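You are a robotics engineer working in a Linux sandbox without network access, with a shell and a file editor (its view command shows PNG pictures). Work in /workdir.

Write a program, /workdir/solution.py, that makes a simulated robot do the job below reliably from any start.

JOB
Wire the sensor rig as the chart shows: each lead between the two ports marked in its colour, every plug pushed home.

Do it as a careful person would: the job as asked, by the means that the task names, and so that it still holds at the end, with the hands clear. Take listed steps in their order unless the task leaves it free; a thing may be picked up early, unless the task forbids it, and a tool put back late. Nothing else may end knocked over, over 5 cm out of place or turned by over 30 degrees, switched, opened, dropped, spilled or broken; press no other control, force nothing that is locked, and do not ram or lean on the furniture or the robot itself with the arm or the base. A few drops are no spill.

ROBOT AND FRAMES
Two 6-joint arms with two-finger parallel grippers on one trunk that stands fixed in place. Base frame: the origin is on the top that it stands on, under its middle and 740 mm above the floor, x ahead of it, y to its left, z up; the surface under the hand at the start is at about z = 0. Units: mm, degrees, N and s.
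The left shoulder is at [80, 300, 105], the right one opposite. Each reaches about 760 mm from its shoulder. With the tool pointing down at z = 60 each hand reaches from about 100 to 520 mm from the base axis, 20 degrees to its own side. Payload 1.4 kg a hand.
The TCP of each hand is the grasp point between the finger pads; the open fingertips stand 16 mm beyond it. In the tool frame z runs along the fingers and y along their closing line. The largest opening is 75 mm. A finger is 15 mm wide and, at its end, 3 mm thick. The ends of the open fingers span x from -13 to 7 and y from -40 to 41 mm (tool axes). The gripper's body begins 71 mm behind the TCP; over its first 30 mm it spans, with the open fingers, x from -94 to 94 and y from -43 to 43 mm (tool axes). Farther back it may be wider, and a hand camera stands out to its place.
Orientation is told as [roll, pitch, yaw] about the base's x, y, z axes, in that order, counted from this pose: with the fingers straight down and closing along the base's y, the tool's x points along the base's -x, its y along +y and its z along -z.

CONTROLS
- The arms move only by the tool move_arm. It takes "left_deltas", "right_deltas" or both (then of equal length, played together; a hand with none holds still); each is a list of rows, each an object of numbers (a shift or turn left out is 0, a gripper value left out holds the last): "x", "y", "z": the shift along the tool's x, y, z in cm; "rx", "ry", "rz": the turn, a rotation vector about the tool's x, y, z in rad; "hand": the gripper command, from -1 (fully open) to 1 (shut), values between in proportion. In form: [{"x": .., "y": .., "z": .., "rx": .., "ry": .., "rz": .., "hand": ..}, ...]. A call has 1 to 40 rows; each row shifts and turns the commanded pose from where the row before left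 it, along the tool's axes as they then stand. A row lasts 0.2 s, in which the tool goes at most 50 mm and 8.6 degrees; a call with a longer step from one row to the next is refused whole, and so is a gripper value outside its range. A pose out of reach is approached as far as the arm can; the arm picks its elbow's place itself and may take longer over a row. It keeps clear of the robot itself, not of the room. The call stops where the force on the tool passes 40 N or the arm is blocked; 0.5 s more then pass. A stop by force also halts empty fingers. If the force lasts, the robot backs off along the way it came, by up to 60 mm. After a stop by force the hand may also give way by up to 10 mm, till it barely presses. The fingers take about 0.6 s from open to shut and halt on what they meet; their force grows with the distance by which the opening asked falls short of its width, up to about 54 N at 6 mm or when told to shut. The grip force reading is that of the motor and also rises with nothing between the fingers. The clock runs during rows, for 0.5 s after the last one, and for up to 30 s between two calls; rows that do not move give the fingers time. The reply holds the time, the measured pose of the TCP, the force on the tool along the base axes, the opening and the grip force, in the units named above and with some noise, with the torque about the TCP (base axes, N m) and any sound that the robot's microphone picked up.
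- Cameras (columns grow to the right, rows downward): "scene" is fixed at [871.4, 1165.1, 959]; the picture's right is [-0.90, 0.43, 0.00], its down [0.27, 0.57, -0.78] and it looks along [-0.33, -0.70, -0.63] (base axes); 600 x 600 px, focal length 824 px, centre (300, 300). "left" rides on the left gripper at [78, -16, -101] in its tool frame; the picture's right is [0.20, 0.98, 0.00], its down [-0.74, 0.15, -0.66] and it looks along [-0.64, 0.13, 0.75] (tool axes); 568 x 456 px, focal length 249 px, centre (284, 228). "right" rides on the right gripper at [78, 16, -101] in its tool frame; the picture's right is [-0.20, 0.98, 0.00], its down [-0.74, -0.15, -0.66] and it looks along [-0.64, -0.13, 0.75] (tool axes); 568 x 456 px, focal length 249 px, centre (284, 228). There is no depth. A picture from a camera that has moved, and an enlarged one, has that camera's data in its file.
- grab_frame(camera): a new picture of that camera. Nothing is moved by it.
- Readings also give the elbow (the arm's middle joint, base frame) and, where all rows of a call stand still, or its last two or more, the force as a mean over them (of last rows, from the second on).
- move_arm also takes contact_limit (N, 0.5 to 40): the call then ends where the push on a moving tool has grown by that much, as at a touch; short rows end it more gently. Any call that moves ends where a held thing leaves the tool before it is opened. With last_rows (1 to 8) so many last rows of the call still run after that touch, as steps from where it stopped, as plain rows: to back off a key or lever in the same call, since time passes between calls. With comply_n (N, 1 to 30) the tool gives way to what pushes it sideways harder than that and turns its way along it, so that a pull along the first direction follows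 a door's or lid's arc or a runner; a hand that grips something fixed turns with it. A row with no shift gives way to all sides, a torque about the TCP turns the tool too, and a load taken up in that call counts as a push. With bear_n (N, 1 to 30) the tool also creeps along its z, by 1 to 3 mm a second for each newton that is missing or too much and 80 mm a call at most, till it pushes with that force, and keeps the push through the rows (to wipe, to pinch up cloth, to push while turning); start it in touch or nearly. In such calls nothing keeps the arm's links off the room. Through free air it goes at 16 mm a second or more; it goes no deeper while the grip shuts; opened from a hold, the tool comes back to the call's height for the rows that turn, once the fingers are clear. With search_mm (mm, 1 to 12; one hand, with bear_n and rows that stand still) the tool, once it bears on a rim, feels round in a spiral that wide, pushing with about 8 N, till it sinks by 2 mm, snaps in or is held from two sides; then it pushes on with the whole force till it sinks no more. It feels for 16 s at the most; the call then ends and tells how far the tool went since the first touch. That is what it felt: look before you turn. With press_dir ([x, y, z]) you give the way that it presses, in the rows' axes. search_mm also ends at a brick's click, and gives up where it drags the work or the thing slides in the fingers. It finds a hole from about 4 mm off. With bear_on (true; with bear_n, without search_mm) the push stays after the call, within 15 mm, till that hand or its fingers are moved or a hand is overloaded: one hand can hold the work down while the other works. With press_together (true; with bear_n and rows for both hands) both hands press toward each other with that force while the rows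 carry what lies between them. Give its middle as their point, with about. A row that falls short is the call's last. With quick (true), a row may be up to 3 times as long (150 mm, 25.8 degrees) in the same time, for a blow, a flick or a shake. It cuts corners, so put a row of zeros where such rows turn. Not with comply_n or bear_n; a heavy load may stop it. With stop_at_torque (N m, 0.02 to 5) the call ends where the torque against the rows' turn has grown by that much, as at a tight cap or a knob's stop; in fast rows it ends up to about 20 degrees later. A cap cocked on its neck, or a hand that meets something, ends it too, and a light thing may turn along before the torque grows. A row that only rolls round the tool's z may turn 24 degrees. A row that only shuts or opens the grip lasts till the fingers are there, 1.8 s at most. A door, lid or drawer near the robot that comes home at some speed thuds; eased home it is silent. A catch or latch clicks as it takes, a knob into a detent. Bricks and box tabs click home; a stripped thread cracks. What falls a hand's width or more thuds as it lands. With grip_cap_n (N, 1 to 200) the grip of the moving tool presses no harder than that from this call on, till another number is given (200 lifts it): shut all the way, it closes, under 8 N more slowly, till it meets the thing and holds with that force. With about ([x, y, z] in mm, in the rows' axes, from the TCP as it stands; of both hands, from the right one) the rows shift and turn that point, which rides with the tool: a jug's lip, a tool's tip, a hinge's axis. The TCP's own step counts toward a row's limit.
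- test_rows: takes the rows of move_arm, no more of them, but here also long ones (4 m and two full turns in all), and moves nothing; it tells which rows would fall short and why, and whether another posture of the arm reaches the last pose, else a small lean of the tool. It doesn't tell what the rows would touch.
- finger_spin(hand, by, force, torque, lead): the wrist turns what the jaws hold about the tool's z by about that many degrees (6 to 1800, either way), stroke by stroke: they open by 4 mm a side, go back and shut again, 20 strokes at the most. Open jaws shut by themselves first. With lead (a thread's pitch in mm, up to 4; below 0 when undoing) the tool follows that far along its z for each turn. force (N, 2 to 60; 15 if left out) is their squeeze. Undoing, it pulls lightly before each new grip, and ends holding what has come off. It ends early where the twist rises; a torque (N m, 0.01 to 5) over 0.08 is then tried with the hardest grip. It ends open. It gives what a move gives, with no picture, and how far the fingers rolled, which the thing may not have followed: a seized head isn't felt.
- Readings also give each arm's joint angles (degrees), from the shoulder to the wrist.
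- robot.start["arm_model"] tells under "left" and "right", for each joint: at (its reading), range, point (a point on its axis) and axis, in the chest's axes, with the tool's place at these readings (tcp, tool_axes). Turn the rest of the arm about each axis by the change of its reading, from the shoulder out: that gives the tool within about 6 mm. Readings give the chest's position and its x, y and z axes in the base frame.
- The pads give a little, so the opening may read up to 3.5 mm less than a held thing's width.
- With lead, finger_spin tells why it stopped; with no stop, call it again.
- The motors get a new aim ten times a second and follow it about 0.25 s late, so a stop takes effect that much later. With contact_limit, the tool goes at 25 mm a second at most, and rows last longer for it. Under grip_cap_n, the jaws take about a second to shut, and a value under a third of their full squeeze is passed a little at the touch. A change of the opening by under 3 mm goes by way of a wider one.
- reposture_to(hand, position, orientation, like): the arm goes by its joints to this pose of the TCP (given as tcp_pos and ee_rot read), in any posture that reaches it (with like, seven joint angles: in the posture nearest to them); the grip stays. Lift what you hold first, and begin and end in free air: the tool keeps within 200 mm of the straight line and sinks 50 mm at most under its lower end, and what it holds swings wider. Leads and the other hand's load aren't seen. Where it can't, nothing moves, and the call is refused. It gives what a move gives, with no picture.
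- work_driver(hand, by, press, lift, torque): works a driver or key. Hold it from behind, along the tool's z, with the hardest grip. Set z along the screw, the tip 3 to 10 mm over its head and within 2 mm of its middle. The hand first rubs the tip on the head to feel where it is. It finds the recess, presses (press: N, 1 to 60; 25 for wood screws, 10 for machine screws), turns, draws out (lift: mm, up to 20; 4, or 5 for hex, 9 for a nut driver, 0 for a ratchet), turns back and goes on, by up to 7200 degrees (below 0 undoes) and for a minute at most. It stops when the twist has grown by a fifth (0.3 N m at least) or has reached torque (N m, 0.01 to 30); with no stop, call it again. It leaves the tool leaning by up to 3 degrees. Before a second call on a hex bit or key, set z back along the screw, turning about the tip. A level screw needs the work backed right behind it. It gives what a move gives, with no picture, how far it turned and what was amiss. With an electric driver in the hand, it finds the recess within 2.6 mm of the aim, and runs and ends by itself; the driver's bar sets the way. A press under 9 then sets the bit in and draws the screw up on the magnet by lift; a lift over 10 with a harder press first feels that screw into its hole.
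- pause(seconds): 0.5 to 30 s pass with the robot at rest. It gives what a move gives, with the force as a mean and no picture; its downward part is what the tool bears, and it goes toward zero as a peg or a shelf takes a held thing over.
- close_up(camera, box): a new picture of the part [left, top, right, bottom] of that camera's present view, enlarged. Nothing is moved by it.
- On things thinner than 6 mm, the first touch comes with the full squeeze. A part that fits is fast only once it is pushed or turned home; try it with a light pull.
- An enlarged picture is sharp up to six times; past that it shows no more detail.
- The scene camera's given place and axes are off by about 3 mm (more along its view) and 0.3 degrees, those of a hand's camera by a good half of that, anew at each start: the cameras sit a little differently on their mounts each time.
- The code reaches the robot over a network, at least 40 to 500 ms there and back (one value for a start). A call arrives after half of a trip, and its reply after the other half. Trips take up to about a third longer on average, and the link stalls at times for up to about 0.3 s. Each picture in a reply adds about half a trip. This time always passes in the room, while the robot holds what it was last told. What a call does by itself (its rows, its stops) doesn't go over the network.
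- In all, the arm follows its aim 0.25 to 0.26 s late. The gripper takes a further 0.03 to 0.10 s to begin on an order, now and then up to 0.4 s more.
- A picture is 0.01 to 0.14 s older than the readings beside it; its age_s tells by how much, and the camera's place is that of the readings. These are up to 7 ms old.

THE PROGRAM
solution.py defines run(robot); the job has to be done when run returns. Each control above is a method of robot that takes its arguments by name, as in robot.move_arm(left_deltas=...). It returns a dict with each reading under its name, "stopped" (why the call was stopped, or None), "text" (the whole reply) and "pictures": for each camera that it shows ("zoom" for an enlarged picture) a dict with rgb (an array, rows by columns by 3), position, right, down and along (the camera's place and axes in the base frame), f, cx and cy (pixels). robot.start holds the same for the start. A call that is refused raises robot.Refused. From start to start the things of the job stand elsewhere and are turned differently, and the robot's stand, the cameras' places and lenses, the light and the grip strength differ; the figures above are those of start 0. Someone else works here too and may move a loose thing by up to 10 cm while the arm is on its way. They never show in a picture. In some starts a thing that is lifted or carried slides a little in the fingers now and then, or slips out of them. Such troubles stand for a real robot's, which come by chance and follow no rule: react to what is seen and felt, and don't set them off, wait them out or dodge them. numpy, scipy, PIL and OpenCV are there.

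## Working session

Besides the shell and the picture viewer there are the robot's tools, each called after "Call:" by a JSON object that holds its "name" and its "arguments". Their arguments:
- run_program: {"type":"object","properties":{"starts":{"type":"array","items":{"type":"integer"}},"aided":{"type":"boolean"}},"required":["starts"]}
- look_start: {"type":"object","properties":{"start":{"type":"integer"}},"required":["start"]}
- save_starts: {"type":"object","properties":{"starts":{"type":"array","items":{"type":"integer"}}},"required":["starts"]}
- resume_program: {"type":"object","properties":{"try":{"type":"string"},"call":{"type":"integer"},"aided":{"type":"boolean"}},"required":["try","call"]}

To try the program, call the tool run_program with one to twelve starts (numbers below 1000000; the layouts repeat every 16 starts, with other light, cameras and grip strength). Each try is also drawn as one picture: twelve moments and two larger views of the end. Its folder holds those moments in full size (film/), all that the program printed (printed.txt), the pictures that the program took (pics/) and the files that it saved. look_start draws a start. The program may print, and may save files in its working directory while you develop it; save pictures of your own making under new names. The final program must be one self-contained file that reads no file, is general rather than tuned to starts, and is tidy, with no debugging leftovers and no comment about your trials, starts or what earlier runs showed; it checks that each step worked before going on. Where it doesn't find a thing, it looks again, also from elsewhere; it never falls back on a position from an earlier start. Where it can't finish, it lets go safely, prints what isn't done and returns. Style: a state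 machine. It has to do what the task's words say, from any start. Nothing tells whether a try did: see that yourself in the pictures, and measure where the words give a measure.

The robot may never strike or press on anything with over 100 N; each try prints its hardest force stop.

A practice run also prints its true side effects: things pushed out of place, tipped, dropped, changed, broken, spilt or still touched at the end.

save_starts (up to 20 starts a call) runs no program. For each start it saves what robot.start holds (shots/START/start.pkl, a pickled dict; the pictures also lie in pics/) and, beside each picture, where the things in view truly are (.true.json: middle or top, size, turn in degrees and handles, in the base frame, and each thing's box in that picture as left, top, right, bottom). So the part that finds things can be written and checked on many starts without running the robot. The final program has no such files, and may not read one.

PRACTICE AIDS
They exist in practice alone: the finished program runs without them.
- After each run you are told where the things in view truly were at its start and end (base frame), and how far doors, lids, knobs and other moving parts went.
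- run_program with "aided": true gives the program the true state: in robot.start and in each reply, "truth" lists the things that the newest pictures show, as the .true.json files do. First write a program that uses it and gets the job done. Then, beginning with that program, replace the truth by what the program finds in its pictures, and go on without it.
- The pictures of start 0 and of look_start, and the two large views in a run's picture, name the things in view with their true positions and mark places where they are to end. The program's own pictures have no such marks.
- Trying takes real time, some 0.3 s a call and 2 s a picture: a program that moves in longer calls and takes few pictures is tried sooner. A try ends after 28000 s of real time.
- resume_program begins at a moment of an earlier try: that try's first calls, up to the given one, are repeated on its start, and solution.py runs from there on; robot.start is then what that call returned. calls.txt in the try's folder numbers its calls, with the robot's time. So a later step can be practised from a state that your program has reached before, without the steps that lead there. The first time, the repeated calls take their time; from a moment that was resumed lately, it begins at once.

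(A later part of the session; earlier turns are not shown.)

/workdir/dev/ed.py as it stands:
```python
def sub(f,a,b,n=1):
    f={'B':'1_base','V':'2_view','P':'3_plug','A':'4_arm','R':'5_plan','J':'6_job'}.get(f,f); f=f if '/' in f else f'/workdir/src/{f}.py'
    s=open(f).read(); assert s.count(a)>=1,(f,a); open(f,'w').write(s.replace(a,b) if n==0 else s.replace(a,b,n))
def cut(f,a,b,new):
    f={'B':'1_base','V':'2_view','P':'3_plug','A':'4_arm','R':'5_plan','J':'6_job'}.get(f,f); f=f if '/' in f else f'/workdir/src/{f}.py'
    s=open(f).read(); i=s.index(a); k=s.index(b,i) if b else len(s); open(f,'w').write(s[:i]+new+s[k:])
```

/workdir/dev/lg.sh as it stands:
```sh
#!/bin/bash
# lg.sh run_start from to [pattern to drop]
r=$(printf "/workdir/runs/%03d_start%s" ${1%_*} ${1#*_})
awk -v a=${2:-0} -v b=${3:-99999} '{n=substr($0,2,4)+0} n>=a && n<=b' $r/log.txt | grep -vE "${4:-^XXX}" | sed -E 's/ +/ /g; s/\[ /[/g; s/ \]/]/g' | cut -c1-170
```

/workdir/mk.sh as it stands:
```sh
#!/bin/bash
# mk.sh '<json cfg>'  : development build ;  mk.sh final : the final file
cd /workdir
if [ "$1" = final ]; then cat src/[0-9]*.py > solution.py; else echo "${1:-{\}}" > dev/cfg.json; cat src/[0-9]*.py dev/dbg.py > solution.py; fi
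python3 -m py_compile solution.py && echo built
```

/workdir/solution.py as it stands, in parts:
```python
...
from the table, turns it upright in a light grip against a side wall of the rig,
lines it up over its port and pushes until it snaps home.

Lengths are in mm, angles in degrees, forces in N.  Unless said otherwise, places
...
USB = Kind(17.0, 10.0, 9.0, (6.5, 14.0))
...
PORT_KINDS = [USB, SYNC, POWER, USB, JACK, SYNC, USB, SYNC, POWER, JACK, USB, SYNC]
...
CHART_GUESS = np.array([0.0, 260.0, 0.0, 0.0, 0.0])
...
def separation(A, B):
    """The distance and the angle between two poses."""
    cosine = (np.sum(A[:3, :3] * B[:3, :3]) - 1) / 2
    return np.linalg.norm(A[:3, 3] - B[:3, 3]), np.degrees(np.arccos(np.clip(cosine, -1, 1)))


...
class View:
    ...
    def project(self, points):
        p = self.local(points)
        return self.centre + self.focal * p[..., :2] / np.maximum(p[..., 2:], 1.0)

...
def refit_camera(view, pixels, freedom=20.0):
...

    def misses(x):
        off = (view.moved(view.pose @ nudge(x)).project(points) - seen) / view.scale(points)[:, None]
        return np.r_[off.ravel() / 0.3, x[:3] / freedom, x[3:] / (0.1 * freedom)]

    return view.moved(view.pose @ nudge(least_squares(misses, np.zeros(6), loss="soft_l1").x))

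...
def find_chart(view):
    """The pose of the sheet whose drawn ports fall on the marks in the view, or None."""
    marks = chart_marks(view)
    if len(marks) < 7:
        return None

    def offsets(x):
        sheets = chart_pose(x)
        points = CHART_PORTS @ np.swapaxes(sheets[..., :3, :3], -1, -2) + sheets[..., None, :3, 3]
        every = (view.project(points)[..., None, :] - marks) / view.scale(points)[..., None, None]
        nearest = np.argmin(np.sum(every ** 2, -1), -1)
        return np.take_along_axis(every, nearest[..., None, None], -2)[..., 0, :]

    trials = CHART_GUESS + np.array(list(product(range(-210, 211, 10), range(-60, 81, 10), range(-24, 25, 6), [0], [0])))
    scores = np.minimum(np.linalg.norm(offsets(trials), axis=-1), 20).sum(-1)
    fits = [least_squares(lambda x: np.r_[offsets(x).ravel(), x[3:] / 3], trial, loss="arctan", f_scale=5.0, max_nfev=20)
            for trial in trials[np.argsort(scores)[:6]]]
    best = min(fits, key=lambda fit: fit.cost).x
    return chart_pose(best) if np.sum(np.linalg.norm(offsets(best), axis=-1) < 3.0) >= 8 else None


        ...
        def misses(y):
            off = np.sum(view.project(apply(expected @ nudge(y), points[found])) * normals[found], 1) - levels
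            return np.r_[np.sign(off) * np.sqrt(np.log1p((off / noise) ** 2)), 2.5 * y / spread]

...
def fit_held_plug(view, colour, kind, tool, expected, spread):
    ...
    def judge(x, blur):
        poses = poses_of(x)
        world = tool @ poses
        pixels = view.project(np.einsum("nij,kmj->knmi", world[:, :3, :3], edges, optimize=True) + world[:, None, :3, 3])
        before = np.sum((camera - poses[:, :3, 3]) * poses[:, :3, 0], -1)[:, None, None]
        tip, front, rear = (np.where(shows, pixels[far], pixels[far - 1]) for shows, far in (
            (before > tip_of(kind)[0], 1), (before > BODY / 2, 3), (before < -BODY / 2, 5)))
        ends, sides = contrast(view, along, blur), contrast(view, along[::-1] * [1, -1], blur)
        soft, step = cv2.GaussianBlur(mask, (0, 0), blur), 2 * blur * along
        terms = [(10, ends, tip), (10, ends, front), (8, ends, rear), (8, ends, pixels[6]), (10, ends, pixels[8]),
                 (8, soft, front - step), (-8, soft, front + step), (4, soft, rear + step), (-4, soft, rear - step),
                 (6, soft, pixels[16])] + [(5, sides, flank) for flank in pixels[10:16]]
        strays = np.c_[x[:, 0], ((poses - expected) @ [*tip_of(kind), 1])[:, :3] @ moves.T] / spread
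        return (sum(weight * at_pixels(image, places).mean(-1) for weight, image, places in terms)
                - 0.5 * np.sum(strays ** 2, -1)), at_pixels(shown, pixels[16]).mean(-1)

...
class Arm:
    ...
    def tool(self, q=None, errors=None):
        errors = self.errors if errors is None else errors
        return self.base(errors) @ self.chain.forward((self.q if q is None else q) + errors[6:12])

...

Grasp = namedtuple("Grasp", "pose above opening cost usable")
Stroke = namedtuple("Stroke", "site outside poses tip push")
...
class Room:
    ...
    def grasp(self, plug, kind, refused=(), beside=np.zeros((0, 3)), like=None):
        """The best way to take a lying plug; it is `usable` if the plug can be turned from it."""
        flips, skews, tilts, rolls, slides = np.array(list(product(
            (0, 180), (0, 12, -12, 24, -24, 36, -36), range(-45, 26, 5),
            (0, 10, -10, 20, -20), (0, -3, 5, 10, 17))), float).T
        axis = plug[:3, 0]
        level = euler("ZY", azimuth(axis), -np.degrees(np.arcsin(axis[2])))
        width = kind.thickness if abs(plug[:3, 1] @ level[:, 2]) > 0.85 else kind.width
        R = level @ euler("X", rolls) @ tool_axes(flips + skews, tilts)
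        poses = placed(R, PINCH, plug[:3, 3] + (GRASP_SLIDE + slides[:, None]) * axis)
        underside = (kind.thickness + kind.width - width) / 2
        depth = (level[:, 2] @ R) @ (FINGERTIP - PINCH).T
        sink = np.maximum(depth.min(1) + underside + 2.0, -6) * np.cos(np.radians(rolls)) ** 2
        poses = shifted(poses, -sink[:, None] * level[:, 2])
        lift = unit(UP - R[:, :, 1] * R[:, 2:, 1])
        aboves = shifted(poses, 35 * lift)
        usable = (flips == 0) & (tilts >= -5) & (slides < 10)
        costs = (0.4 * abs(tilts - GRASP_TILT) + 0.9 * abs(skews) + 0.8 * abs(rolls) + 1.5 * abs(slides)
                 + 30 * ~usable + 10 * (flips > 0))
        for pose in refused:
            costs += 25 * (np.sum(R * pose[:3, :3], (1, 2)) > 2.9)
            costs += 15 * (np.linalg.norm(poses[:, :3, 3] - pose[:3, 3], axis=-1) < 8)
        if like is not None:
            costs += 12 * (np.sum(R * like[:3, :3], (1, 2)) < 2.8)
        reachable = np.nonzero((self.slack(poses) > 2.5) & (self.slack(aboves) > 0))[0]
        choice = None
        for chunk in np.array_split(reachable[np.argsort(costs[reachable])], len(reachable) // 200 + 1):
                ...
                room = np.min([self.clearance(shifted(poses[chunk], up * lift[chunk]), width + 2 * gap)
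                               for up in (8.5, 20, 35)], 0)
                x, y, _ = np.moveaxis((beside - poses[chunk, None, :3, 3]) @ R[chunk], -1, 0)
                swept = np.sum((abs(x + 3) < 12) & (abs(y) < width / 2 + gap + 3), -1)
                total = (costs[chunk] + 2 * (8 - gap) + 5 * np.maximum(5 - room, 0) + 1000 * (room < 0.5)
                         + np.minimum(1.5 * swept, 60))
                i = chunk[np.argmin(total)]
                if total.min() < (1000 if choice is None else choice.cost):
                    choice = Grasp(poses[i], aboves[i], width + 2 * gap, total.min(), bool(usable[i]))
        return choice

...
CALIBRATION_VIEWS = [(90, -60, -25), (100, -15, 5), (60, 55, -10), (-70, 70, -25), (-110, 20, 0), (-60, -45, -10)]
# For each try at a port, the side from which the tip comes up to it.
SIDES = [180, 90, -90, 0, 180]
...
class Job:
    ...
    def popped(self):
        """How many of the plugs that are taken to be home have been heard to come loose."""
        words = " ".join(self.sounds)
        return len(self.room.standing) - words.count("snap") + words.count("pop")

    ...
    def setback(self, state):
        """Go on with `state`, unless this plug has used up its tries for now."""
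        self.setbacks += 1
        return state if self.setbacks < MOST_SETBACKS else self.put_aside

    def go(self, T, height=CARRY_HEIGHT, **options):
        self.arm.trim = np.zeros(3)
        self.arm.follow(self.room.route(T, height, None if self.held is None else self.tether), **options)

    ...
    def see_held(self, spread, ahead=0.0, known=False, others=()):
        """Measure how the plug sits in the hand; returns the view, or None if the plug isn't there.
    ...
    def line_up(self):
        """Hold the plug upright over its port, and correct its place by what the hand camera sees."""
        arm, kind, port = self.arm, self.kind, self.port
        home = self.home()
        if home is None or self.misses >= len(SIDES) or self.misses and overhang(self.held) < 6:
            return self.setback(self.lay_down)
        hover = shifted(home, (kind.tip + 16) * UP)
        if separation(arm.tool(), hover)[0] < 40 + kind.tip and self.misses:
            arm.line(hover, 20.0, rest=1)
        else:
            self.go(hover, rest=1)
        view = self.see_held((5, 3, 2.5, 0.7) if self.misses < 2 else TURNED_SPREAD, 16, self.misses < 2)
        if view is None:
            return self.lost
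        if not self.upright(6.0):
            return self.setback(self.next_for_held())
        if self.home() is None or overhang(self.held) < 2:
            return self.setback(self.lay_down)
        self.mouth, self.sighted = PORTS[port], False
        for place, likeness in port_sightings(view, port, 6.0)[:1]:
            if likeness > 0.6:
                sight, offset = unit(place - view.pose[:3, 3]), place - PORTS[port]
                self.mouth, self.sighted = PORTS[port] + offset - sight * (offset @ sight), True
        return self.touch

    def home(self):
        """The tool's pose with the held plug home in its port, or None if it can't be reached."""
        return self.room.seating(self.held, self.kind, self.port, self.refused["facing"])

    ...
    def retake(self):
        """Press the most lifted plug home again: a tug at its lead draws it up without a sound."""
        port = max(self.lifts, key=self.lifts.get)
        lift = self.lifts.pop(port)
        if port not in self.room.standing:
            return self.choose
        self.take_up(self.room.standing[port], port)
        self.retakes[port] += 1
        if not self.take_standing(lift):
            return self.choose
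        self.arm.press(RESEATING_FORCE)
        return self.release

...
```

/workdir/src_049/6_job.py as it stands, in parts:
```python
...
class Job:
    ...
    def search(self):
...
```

```bash
cd /workdir/dev; ./lg.sh 49_121 456 520 'xxxx' | cut -c1-200 | head -120
```

```text
[456 861.6] drift [-0.3 1.1 -0.2]
[456 861.6] held v456 q 1.00 phi 20>19.5 c [-6.7 1.6 24.] tip [1.4 1.6 46.7] o 16.20 (0.6s) sc 57 T dz -4.5 dxy [-11. 3.] tilt 26.3/26
[456 861.6] alt v456 q 1.00 phi 58>19.8 c [-6.7 1.6 24.] tip [1.5 1.6 46.6] o 16.20 (0.6s) sc 45 T dz -4.5 dxy [-11. 3.] tilt 26.5/26
[456 861.6] STATE line_up blue 3
[457 867.4] move [38.3 46.6 100.6] az 0 el -20 roll -0 err [-64.7 -30. -4.8] 15.3deg o 16.20 tip [-49.8 8.2 56.3]
[458 867.4] drift [0.6 0.2 -1.1]
[458 867.4] held v458 q 0.67 phi 20>21.1 c [-7.5 1.5 25.1] tip [1.1 1.5 47.5] o 16.20 (0.6s) sc 56 T dz -3.7 dxy [-10. 7.] tilt 13.3/15
[458 867.4] port []
[458 867.4] STATE touch blue 3
[458 867.4] landing [-2.1 -1.]
[459 870.5] move [30. 46.4 76.9] az 0 el -21 roll -0 err [-51. -28.1 1.8] 12.0deg o 16.10 tip [-44. 11. 37.7]
[460 872.2] move [35.7 44.7 87.4] az 0 el -21 roll -0 err [-56.4 -26.1 -4.1] 11.9deg o 16.20 tip [-41.8 11.8 43.4]
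[461 873.2] move [35.7 44.7 87.4] az 0 el -21 roll -0 err [-56.4 -26.1 -4.2] 11.9deg o 16.20 tip [-41.8 11.8 43.3]
[462 874.1] move [35.7 44.7 87.4] az 0 el -21 roll -0 err [-56.4 -26. -4.2] 11.9deg o 16.20 tip [-41.8 11.9 43.3]
[463 875.1] move [35.7 44.7 87.4] az 0 el -21 roll -0 err [-56.3 -26.1 -4.1] 12.0deg o 16.20 tip [-41.8 11.8 43.5]
[463 875.1] STATE push blue 3
[464 879.3] STOPPED row 1: it sank and bears again, or is held from two sides
[464 879.3] seek (24.0, 5.0) True tip [-72.5 -39. -16.6]
[466 883.6] STOPPED row 2: the force on the tool changed by as much as was asked
[466 883.6] press (28.0,) None tip [-76. -42.8 -29.6]
[467 901.2] seek (24.0, 5.0) False tip [-81.5 -41.8 -34.5]
[468 903.1] STOPPED row 6: the force on the tool changed by as much as was asked
[468 903.1] press (12.0,) None tip [-81.3 -43.4 -32.3]
[470 907.3] STOPPED row 1: the force on the tool changed by as much as was asked
[470 907.3] press (28.0,) None tip [-86.3 -43.1 -31.4]
[471 908.6] move [-35.6 6.9 64.3] az -4 el -38 roll 6 err [-0.4 -1. -7.4] 0.5deg o 16.10 tip [-62.3 0.8 20.1]
[471 908.6] STATE line_up blue 3
[472 911.4] move [38.3 46.2 99.4] az 0 el -21 roll -0 err [-56.1 -25.5 -9.2] 12.0deg o 16.10 tip [-39. 13.9 50.4]
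[473 911.4] drift [-0. 0.2 -0.8]
[473 911.4] held v473 q 1.00 phi 21>20.8 c [-7.2 1.5 24.6] tip [1.4 1.5 47.] o 16.10 (0.6s) sc 61 T dz -3.3 dxy [-10. 7.] tilt 11.7/13
[473 911.4] port []
[473 911.4] STATE touch blue 3
[473 911.4] landing [-2.1 -1.]
[474 914.5] move [39.4 56.5 76.6] az 0 el -21 roll -0 err [-54.8 -29.7 -0.2] 12.1deg o 16.10 tip [-37.8 19.5 35.6]
[475 916.5] move [32.8 44.4 85.] az 0 el -21 roll -0 err [-48.4 -20.4 -5.2] 10.8deg o 16.10 tip [-33.3 19.2 41.5]
[476 917.5] move [32.8 44.4 85.] az 0 el -21 roll -0 err [-48.4 -20.4 -5.1] 10.8deg o 16.10 tip [-33.3 19.2 41.6]
[477 918.5] move [32.8 44.4 85.] az 0 el -21 roll -0 err [-48.5 -20.3 -5.1] 10.8deg o 16.10 tip [-33.4 19.3 41.6]
[478 919.5] move [32.8 44.4 85.] az 0 el -21 roll -0 err [-48.5 -20.3 -5.1] 10.8deg o 16.10 tip [-33.4 19.3 41.6]
[478 919.5] STATE push blue 3
[479 938.3] seek (24.0, 5.0) False tip [-57.7 -24.4 -8.3]
[480 940.3] STOPPED row 6: the force on the tool changed by as much as was asked
[480 940.3] press (12.0,) None tip [-66.5 -32.1 -3.4]
[481 941.5] move [-24.6 18.2 93.9] az -1 el -30 roll 6 err [-2.6 -0.9 -7.3] 0.7deg o 16.10 tip [-44.9 11.6 48.4]
[481 941.5] STATE line_up blue 3
[482 944.2] move [35.4 45.9 97.] az 0 el -21 roll -0 err [-51.9 -21. -7.7] 11.8deg o 16.10 tip [-34.6 19.4 51.3]
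[483 944.2] drift [0. 0.7 -0.7]
[483 944.2] held v483 q 0.72 phi 21>21.0 c [-7.3 1.5 24.8] tip [1.3 1.5 47.2] o 16.10 (0.6s) sc 60 T dz -3.2 dxy [-10. 7.] tilt 10.9/13
[483 944.2] port []
[483 944.2] STATE touch blue 3
[483 944.2] landing [-2.1 -1.]
[484 947.4] move [39.7 36.4 76.6] az 0 el -21 roll -0 err [-51.6 -13.3 -0.7] 11.3deg o 16.10 tip [-34.9 18.1 35.]
[485 949.6] move [34.9 44.3 84.5] az 0 el -21 roll -0 err [-48.6 -19. -4.4] 11.1deg o 16.10 tip [-31. 20.4 42.3]
[486 950.6] move [34.9 44.3 84.5] az 0 el -21 roll -0 err [-48.5 -18.9 -4.8] 11.1deg o 16.10 tip [-31. 20.4 41.9]
[487 951.5] move [34.9 44.3 84.5] az 0 el -21 roll -0 err [-48.5 -18.9 -4.8] 11.1deg o 16.10 tip [-31. 20.4 41.9]
[488 952.6] move [34.9 44.3 84.5] az 0 el -21 roll -0 err [-48.4 -19. -4.8] 11.1deg o 16.10 tip [-30.8 20.4 41.9]
[488 952.6] STATE push blue 3
[489 971.4] seek (24.0, 5.0) False tip [-54.7 -24.2 -7.2]
[490 973.2] STOPPED row 6: the force on the tool changed by as much as was asked
[490 973.2] press (12.0,) None tip [-63.2 -34.5 -2.6]
[491 974.4] move [-23.8 19.2 94.4] az -4 el -27 roll 11 err [-1.5 -0.1 -8.6] 0.7deg o 16.10 tip [-40.5 10.3 47.9]
[491 974.4] STATE line_up blue 3
[492 977.0] move [35. 45.8 96.5] az 0 el -21 roll -0 err [-53.1 -16.3 -5.8] 11.9deg o 16.10 tip [-36. 24.8 53.1]
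[493 977.0] drift [-0.2 0.8 -0.8]
[493 977.0] held v493 q 1.00 phi 21>21.1 c [-7.4 1.4 24.9] tip [1.2 1.4 47.3] o 16.10 (0.5s) sc 61 T dz -3.8 dxy [-10. 7.] tilt 11.1/13
[493 977.0] port []
[493 977.0] STATE touch blue 3
[493 977.0] landing [-2.1 -1.]
[494 980.3] move [49.8 46.4 76.7] az 0 el -21 roll -0 err [-63.5 -15.3 4.3] 13.5deg o 16.10 tip [-38.1 25.5 40.8]
[495 982.6] move [36.5 45.1 90.3] az 0 el -21 roll -0 err [-51.4 -16.2 -4.4] 12.0deg o 16.10 tip [-40.3 22.7 43.9]
[496 983.5] move [36.5 45.1 90.3] az 0 el -21 roll -0 err [-51.5 -16.2 -4.5] 12.0deg o 16.10 tip [-40.4 22.7 43.8]
[497 984.5] move [36.5 45.1 90.3] az 0 el -21 roll -0 err [-51.5 -16.2 -4.4] 12.0deg o 16.10 tip [-40.4 22.7 43.9]
[498 985.5] move [36.5 45.1 90.3] az 0 el -21 roll -0 err [-51.5 -16.2 -4.4] 12.0deg o 16.10 tip [-40.4 22.7 43.9]
[498 985.5] STATE push blue 3
[499 1004.4] seek (24.0, 5.0) False tip [-67.1 -13. -5.4]
[500 1006.6] STOPPED row 7: the force on the tool changed by as much as was asked
[500 1006.6] press (12.0,) None tip [-76.4 -21.8 -0.9]
[501 1007.8] move [-26.1 26.8 100.] az 3 el -32 roll 1 err [-2.1 -1.1 -6.7] 0.5deg o 16.10 tip [-54.2 21.8 51.4]
[501 1007.8] STATE line_up blue 3
[502 1010.4] move [41.7 46.7 102.3] az 0 el -21 roll -0 err [-57.1 -11.8 -6.4] 12.0deg o 16.10 tip [-40.9 28.9 53.8]
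[503 1010.4] drift [-0.4 0.8 -0.9]
[503 1010.4] held v503 q 1.00 phi 21>21.7 c [-8. 1.6 25.7] tip [0.8 1.6 48.] o 16.10 (0.7s) sc 60 T dz -4.2 dxy [-11. 6.] tilt 10.4/13
[503 1010.4] port []
[503 1010.4] STATE touch blue 3
[503 1010.4] landing [-2.1 -1.]
[504 1013.6] move [30.9 46.6 77.1] az 0 el -22 roll -0 err [-47.2 -9.1 13.4] 11.0deg o 16.10 tip [-40.7 33.8 49.2]
[505 1015.9] move [40.6 47.9 91.1] az 0 el -22 roll -0 err [-53.8 -13.4 1.6] 11.9deg o 16.10 tip [-40.5 29.1 50.2]
[506 1017.1] move [40.6 47.9 91.1] az 0 el -22 roll -0 err [-53.8 -13.4 1.6] 12.0deg o 16.10 tip [-40.5 29. 50.2]
[507 1018.1] move [40.6 47.9 91.1] az 0 el -22 roll -0 err [-53.8 -13.4 1.6] 12.0deg o 16.10 tip [-40.5 29. 50.2]
[508 1019.1] move [40.6 47.9 91.1] az 0 el -22 roll -0 err [-53.9 -13.4 1.6] 12.0deg o 16.10 tip [-40.5 29.1 50.2]
[508 1019.1] STATE push blue 3
[509 1023.9] STOPPED row 1: it sank and bears again, or is held from two sides
[509 1023.9] seek (24.0, 5.0) True tip [-76.3 -23.9 1.2]
[510 1025.1] move [-22.7 26.9 101.2] az 4 el -36 roll 2 err [-1.7 -0.6 -8.3] 0.9deg o 16.10 tip [-53.4 20.1 51.7]
[510 1025.1] STATE line_up blue 3
[510 1025.1] STATE lay_down blue 3
[510 1025.1] laydown [18.8 -176.2 48.9] az -43 el 25 roll 0 (0.6s)
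[511 1029.8] heard pop
[511 1029.8] move [18.7 -176.2 63.9] az -43 el 25 roll 0 err [6.3 9.5 -6.5] 3.0deg o 16.10 tip [40.3 -180.5 11.]
[512 1030.9] move [18.7 -176.2 48.9] az -43 el 25 roll 0 err [7.9 8.1 -6.9] 3.1deg o 16.10 tip [42.3 -182.2 -4.1]
[513 1032.3] grip 31.00 None -> 30.80
[514 1033.5] move [16.8 -174.4 97.4] az -43 el 22 roll -0 err [6.6 8.2 -13.4] 3.1deg o 30.80 
[514 1033.5] STATE pick blue 3
[514 1033.5] grasp ('[22.1 -165. 16.1] az -40 el 5 roll 0', 33.0, 0, True) (0.2s)
[515 1035.7] move [22.1 -165. 51.2] az -40 el 5 roll 0 err [7.1 8.5 -7.] 2.9deg o 32.90 
[516 1035.7] loose v516 q 0.00 [10.4 -188.8 5.] az 0 el 0 roll 0 (0.1s) T dz -11.0 dxy [162. -74.] tilt 90.0/62
[516 1035.7] STATE search blue 3
[517 1038.8] move [27.2 -169.8 142.8] az -47 el -0 roll -0 err [4.8 8.6 -8.1] 3.5deg o 32.90 
[518 1038.8] spots v518 [[-105, 17], [-129, 33], [-182, 72]]
[519 1038.8] loose v519 q 0.17 [-103.2 0.4 13.] az -108 el -1 roll -0 (0.9s) T dz -43.0 dxy [19. 55.] tilt 89.3/1
[520 1038.8] loose v520 q 0.16 [-114.2 19.1 13.] az 157 el -1 roll 0 (0.5s) T dz -43.0 dxy [8. 73.] tilt 89.2/1
```

```bash
cd /workdir/dev; cat lg.sh; cat > hb.py <<'E'
import re,glob,sys,numpy as np
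rows=[]
for f in sorted(glob.glob('/workdir/runs/04[2-9]_start*/printed.txt')):
    L=open(f).read().split('\n'); err=None; cur=None
    for l in L:
        m=re.search(r'move .* err \[([^\]]*)\]',l)
        if m: err=np.array(m.group(1).split(),float)
        if 'STATE touch' in l: cur=[f.split('/')[3],l.split(']')[0],np.linalg.norm(err),None,False]
        elif 'STATE push' in l and cur: cur[3]=np.linalg.norm(err[:2])
        elif 'STATE' in l and cur:
            cur[4]='release' in l; rows.append(cur); cur=None
print(len(rows))
a=np.array([r[2] for r in rows]); print(np.percentile(a,[50,90,95,99,100]))
for r in rows:
    if r[2]>18 or (r[3] or 0)>5: print(r[0],r[1],round(r[2],1),None if r[3] is None else round(r[3],1),r[4])
E
python3 hb.py
```

```text
#!/bin/bash
# lg.sh run_start from to [pattern to drop]
r=$(printf "/workdir/runs/%03d_start%s" ${1%_*} ${1#*_})
awk -v a=${2:-0} -v b=${3:-99999} '{n=substr($0,2,4)+0} n>=a && n<=b' $r/log.txt | grep -vE "${4:-^XXX}" | sed -E 's/ +/ /g; s/\[ /[/g; s/ \]/]/g' | cut -c1-170
0Traceback (most recent call last):
  File "/workdir/dev/hb.py", line 13, in <module>
    a=np.array([r[2] for r in rows]); print(np.percentile(a,[50,90,95,99,100]))
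                                            ~~~~~~~~~~~~~^^^^^^^^^^^^^^^^^^^^^
    return _quantile_unchecked(
        a, q, axis, out, overwrite_input, method, keepdims, weights)
    return _ureduce(a,
                    func=_quantile_ureduce_func,
    ...<5 lines>...
                    overwrite_input=overwrite_input,
                    method=method)
    r = func(a, **kwargs)
    result = _quantile(arr,
                       quantiles=q,
    ...<2 lines>...
                       out=out,
                       weights=wgt)
    slices_having_nans = np.isnan(arr[-1, ...])
                                  ~~~^^^^^^^^^
IndexError: index -1 is out of bounds for axis 0 with size 0
```

```bash
cd /workdir/dev; sed -i 's#printed.txt#log.txt#' hb.py; python3 hb.py
```

```text
993
[ 3.082207    5.43654297  6.59545298  8.29787919 71.47817849]
043_start13 [ 109  201.2 8.2 7.7 False
043_start15 [ 379  803.0 4.3 5.2 True
047_start100 [ 439  779.6 7.1 8.3 False
047_start104 [ 897 1692.1 7.1 8.1 False
047_start110 [  68  121.1 7.7 6.4 False
047_start97 [ 113  188.4 7.5 6.7 False
049_start121 [ 350  628.5 8.7 7.7 False
049_start121 [ 458  867.4 71.5 62.1 False
049_start121 [ 473  911.4 62.3 52.6 False
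049_start121 [ 483  944.2 56.5 52.0 False
049_start121 [ 493  977.0 55.8 54.0 False
049_start121 [ 503 1010.4 58.7 55.5 False
049_start121 [ 569 1137.5 17.0 7.9 False
```

```bash
cd /workdir/dev; grep -n "usable" dbg.py ../src/*.py; cat > e50.py <<'E'
from ed import *
sub('J','''            self.go(hover, rest=1)
        view = self.see_held(''','''            self.go(hover, rest=1)
        if separation(arm.tool(), hover)[0] > HELD_BACK:
            return self.setback(self.lay_down)
        view = self.see_held(''')
sub('J','''# For each try at a port, the side''','''# A hand that stays this far short of its place is held back by a lead that has caught.
HELD_BACK = 25.0
# For each try at a port, the side''')
sub('J','''        """Press the most lifted plug home again: a tug at its lead draws it up without a sound."""
        port = max(self.lifts, key=self.lifts.get)
''','''        """Press the most lifted plug home again: a tug at its lead draws it up without a sound.

        Flat plugs come last unless one is loose, since the hand at a neighbour can tilt them.
        """
        flat_last = self.popped() <= 0
        port = max(self.lifts, key=lambda port: self.lifts[port] - 10 * (flat_last and PORT_KINDS[port] is USB))
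''')
sub('R','"pose above opening cost usable"','"pose above opening cost"')
sub('R','''"""The best way to take a lying plug; it is `usable` if the plug can be turned from it."""''','''"""The best way to take a lying plug; one from which the plug can be turned is preferred."""''')
sub('R','usable = (flips == 0)','turnable = (flips == 0)')
sub('R','30 * ~usable','30 * ~turnable')
sub('R','total.min(), bool(usable[i]))','total.min())')
sub('V','''    trials = CHART_GUESS + np.array(list(product(range(-210, 211, 10), range(-60, 81, 10), range(-24, 25, 6), [0], [0])))
''','''    def misses(x):
        return np.r_[offsets(x).ravel(), x[3:] / 3]

    trials = CHART_GUESS + list(product(range(-210, 211, 10), range(-60, 81, 10), range(-24, 25, 6), [0], [0]))
''')
sub('V','''least_squares(lambda x: np.r_[offsets(x).ravel(), x[3:] / 3], trial,''','''least_squares(misses, trial,''')
sub('P','''        pixels = view.project(np.einsum("nij,kmj->knmi", world[:, :3, :3], edges, optimize=True) + world[:, None, :3, 3])
''','''        turned = np.einsum("nij,kmj->knmi", world[:, :3, :3], edges, optimize=True)
        pixels = view.project(turned + world[:, None, :3, 3])
''')
sub('B','''lines it up over its port and pushes until it snaps home.
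''','''lines it up over its port and pushes until it snaps home.  At the end it looks
at every plug and presses it home once more.
''')
E
python3 e50.py; cd ..; awk 'length>120{print FILENAME": "FNR": "length}' src/*.py; ./mk.sh final
python3 - <<'E'
import ast,re,collections
s=open('/workdir/solution.py').read()
t=ast.parse(s)
names=[]
for n in ast.walk(t):
    if isinstance(n,(ast.FunctionDef,ast.ClassDef)): names.append(n.name)
for n in t.body:
    if isinstance(n,ast.Assign):
        for x in ast.walk(n):
            if isinstance(x,ast.Name) and isinstance(x.ctx,ast.Store): names.append(x.id)
    if isinstance(n,(ast.Import,ast.ImportFrom)): names+= [a.asname or a.name for a in n.names]
for n in ast.walk(t):
    if isinstance(n,ast.Attribute) and isinstance(n.ctx,ast.Store): names.append(n.attr)
for n in sorted(set(names)):
    c=len(re.findall(r'\b'+n+r'\b',s))
    if c<2: print('unused',n)
# unused locals / args
for f in ast.walk(t):
    if isinstance(f,ast.FunctionDef):
        st={x.id for x in ast.walk(f) if isinstance(x,ast.Name) and isinstance(x.ctx,ast.Store)}|{a.arg for a in f.args.args}
        ld={x.id for x in ast.walk(f) if isinstance(x,ast.Name) and isinstance(x.ctx,ast.Load)}
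        u=st-ld-{'_','self'}
        if u: print(f.name,u)
E
grep -n "truth\|open(\|debug\|dbg" solution.py
```

```text
dbg.py:64:wrapf(Room, 'grasp', lambda r, dt, *a: log('  grasp', r and (pp(r.pose), r.opening, round(r.cost), r.usable).__repr__(), f'({dt:.1f}s)'))
../src/5_plan.py:3:Grasp = namedtuple("Grasp", "pose above opening cost usable")
../src/5_plan.py:102:        usable = np.nonzero((self.slack(poses) > 3) & (poses[:, 2, 3] > lowest))[0]
../src/5_plan.py:103:        usable = usable[np.argsort(costs[usable])][:400]
../src/5_plan.py:104:        clear = usable[self.clearance(poses[usable], FULL_OPENING) > 15]
../src/5_plan.py:108:        """The best way to take a lying plug; it is `usable` if the plug can be turned from it."""
../src/5_plan.py:123:        usable = (flips == 0) & (tilts >= -5) & (slides < 10)
../src/5_plan.py:125:                 + 30 * ~usable + 10 * (flips > 0))
../src/5_plan.py:145:                    choice = Grasp(poses[i], aboves[i], width + 2 * gap, total.min(), bool(usable[i]))
built
```

```bash
cd /workdir; sed -i 's/, r.usable)/)/' dev/dbg.py; python3 -c "
import numpy as np, solution as s
from itertools import product
print((s.CHART_GUESS + list(product(range(-210, 211, 10), range(-60, 81, 10), range(-24, 25, 6), [0], [0]))).shape)"; cp -r src src_050; cp solution.py final_050.txt
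```

```text
(5805, 5)
```

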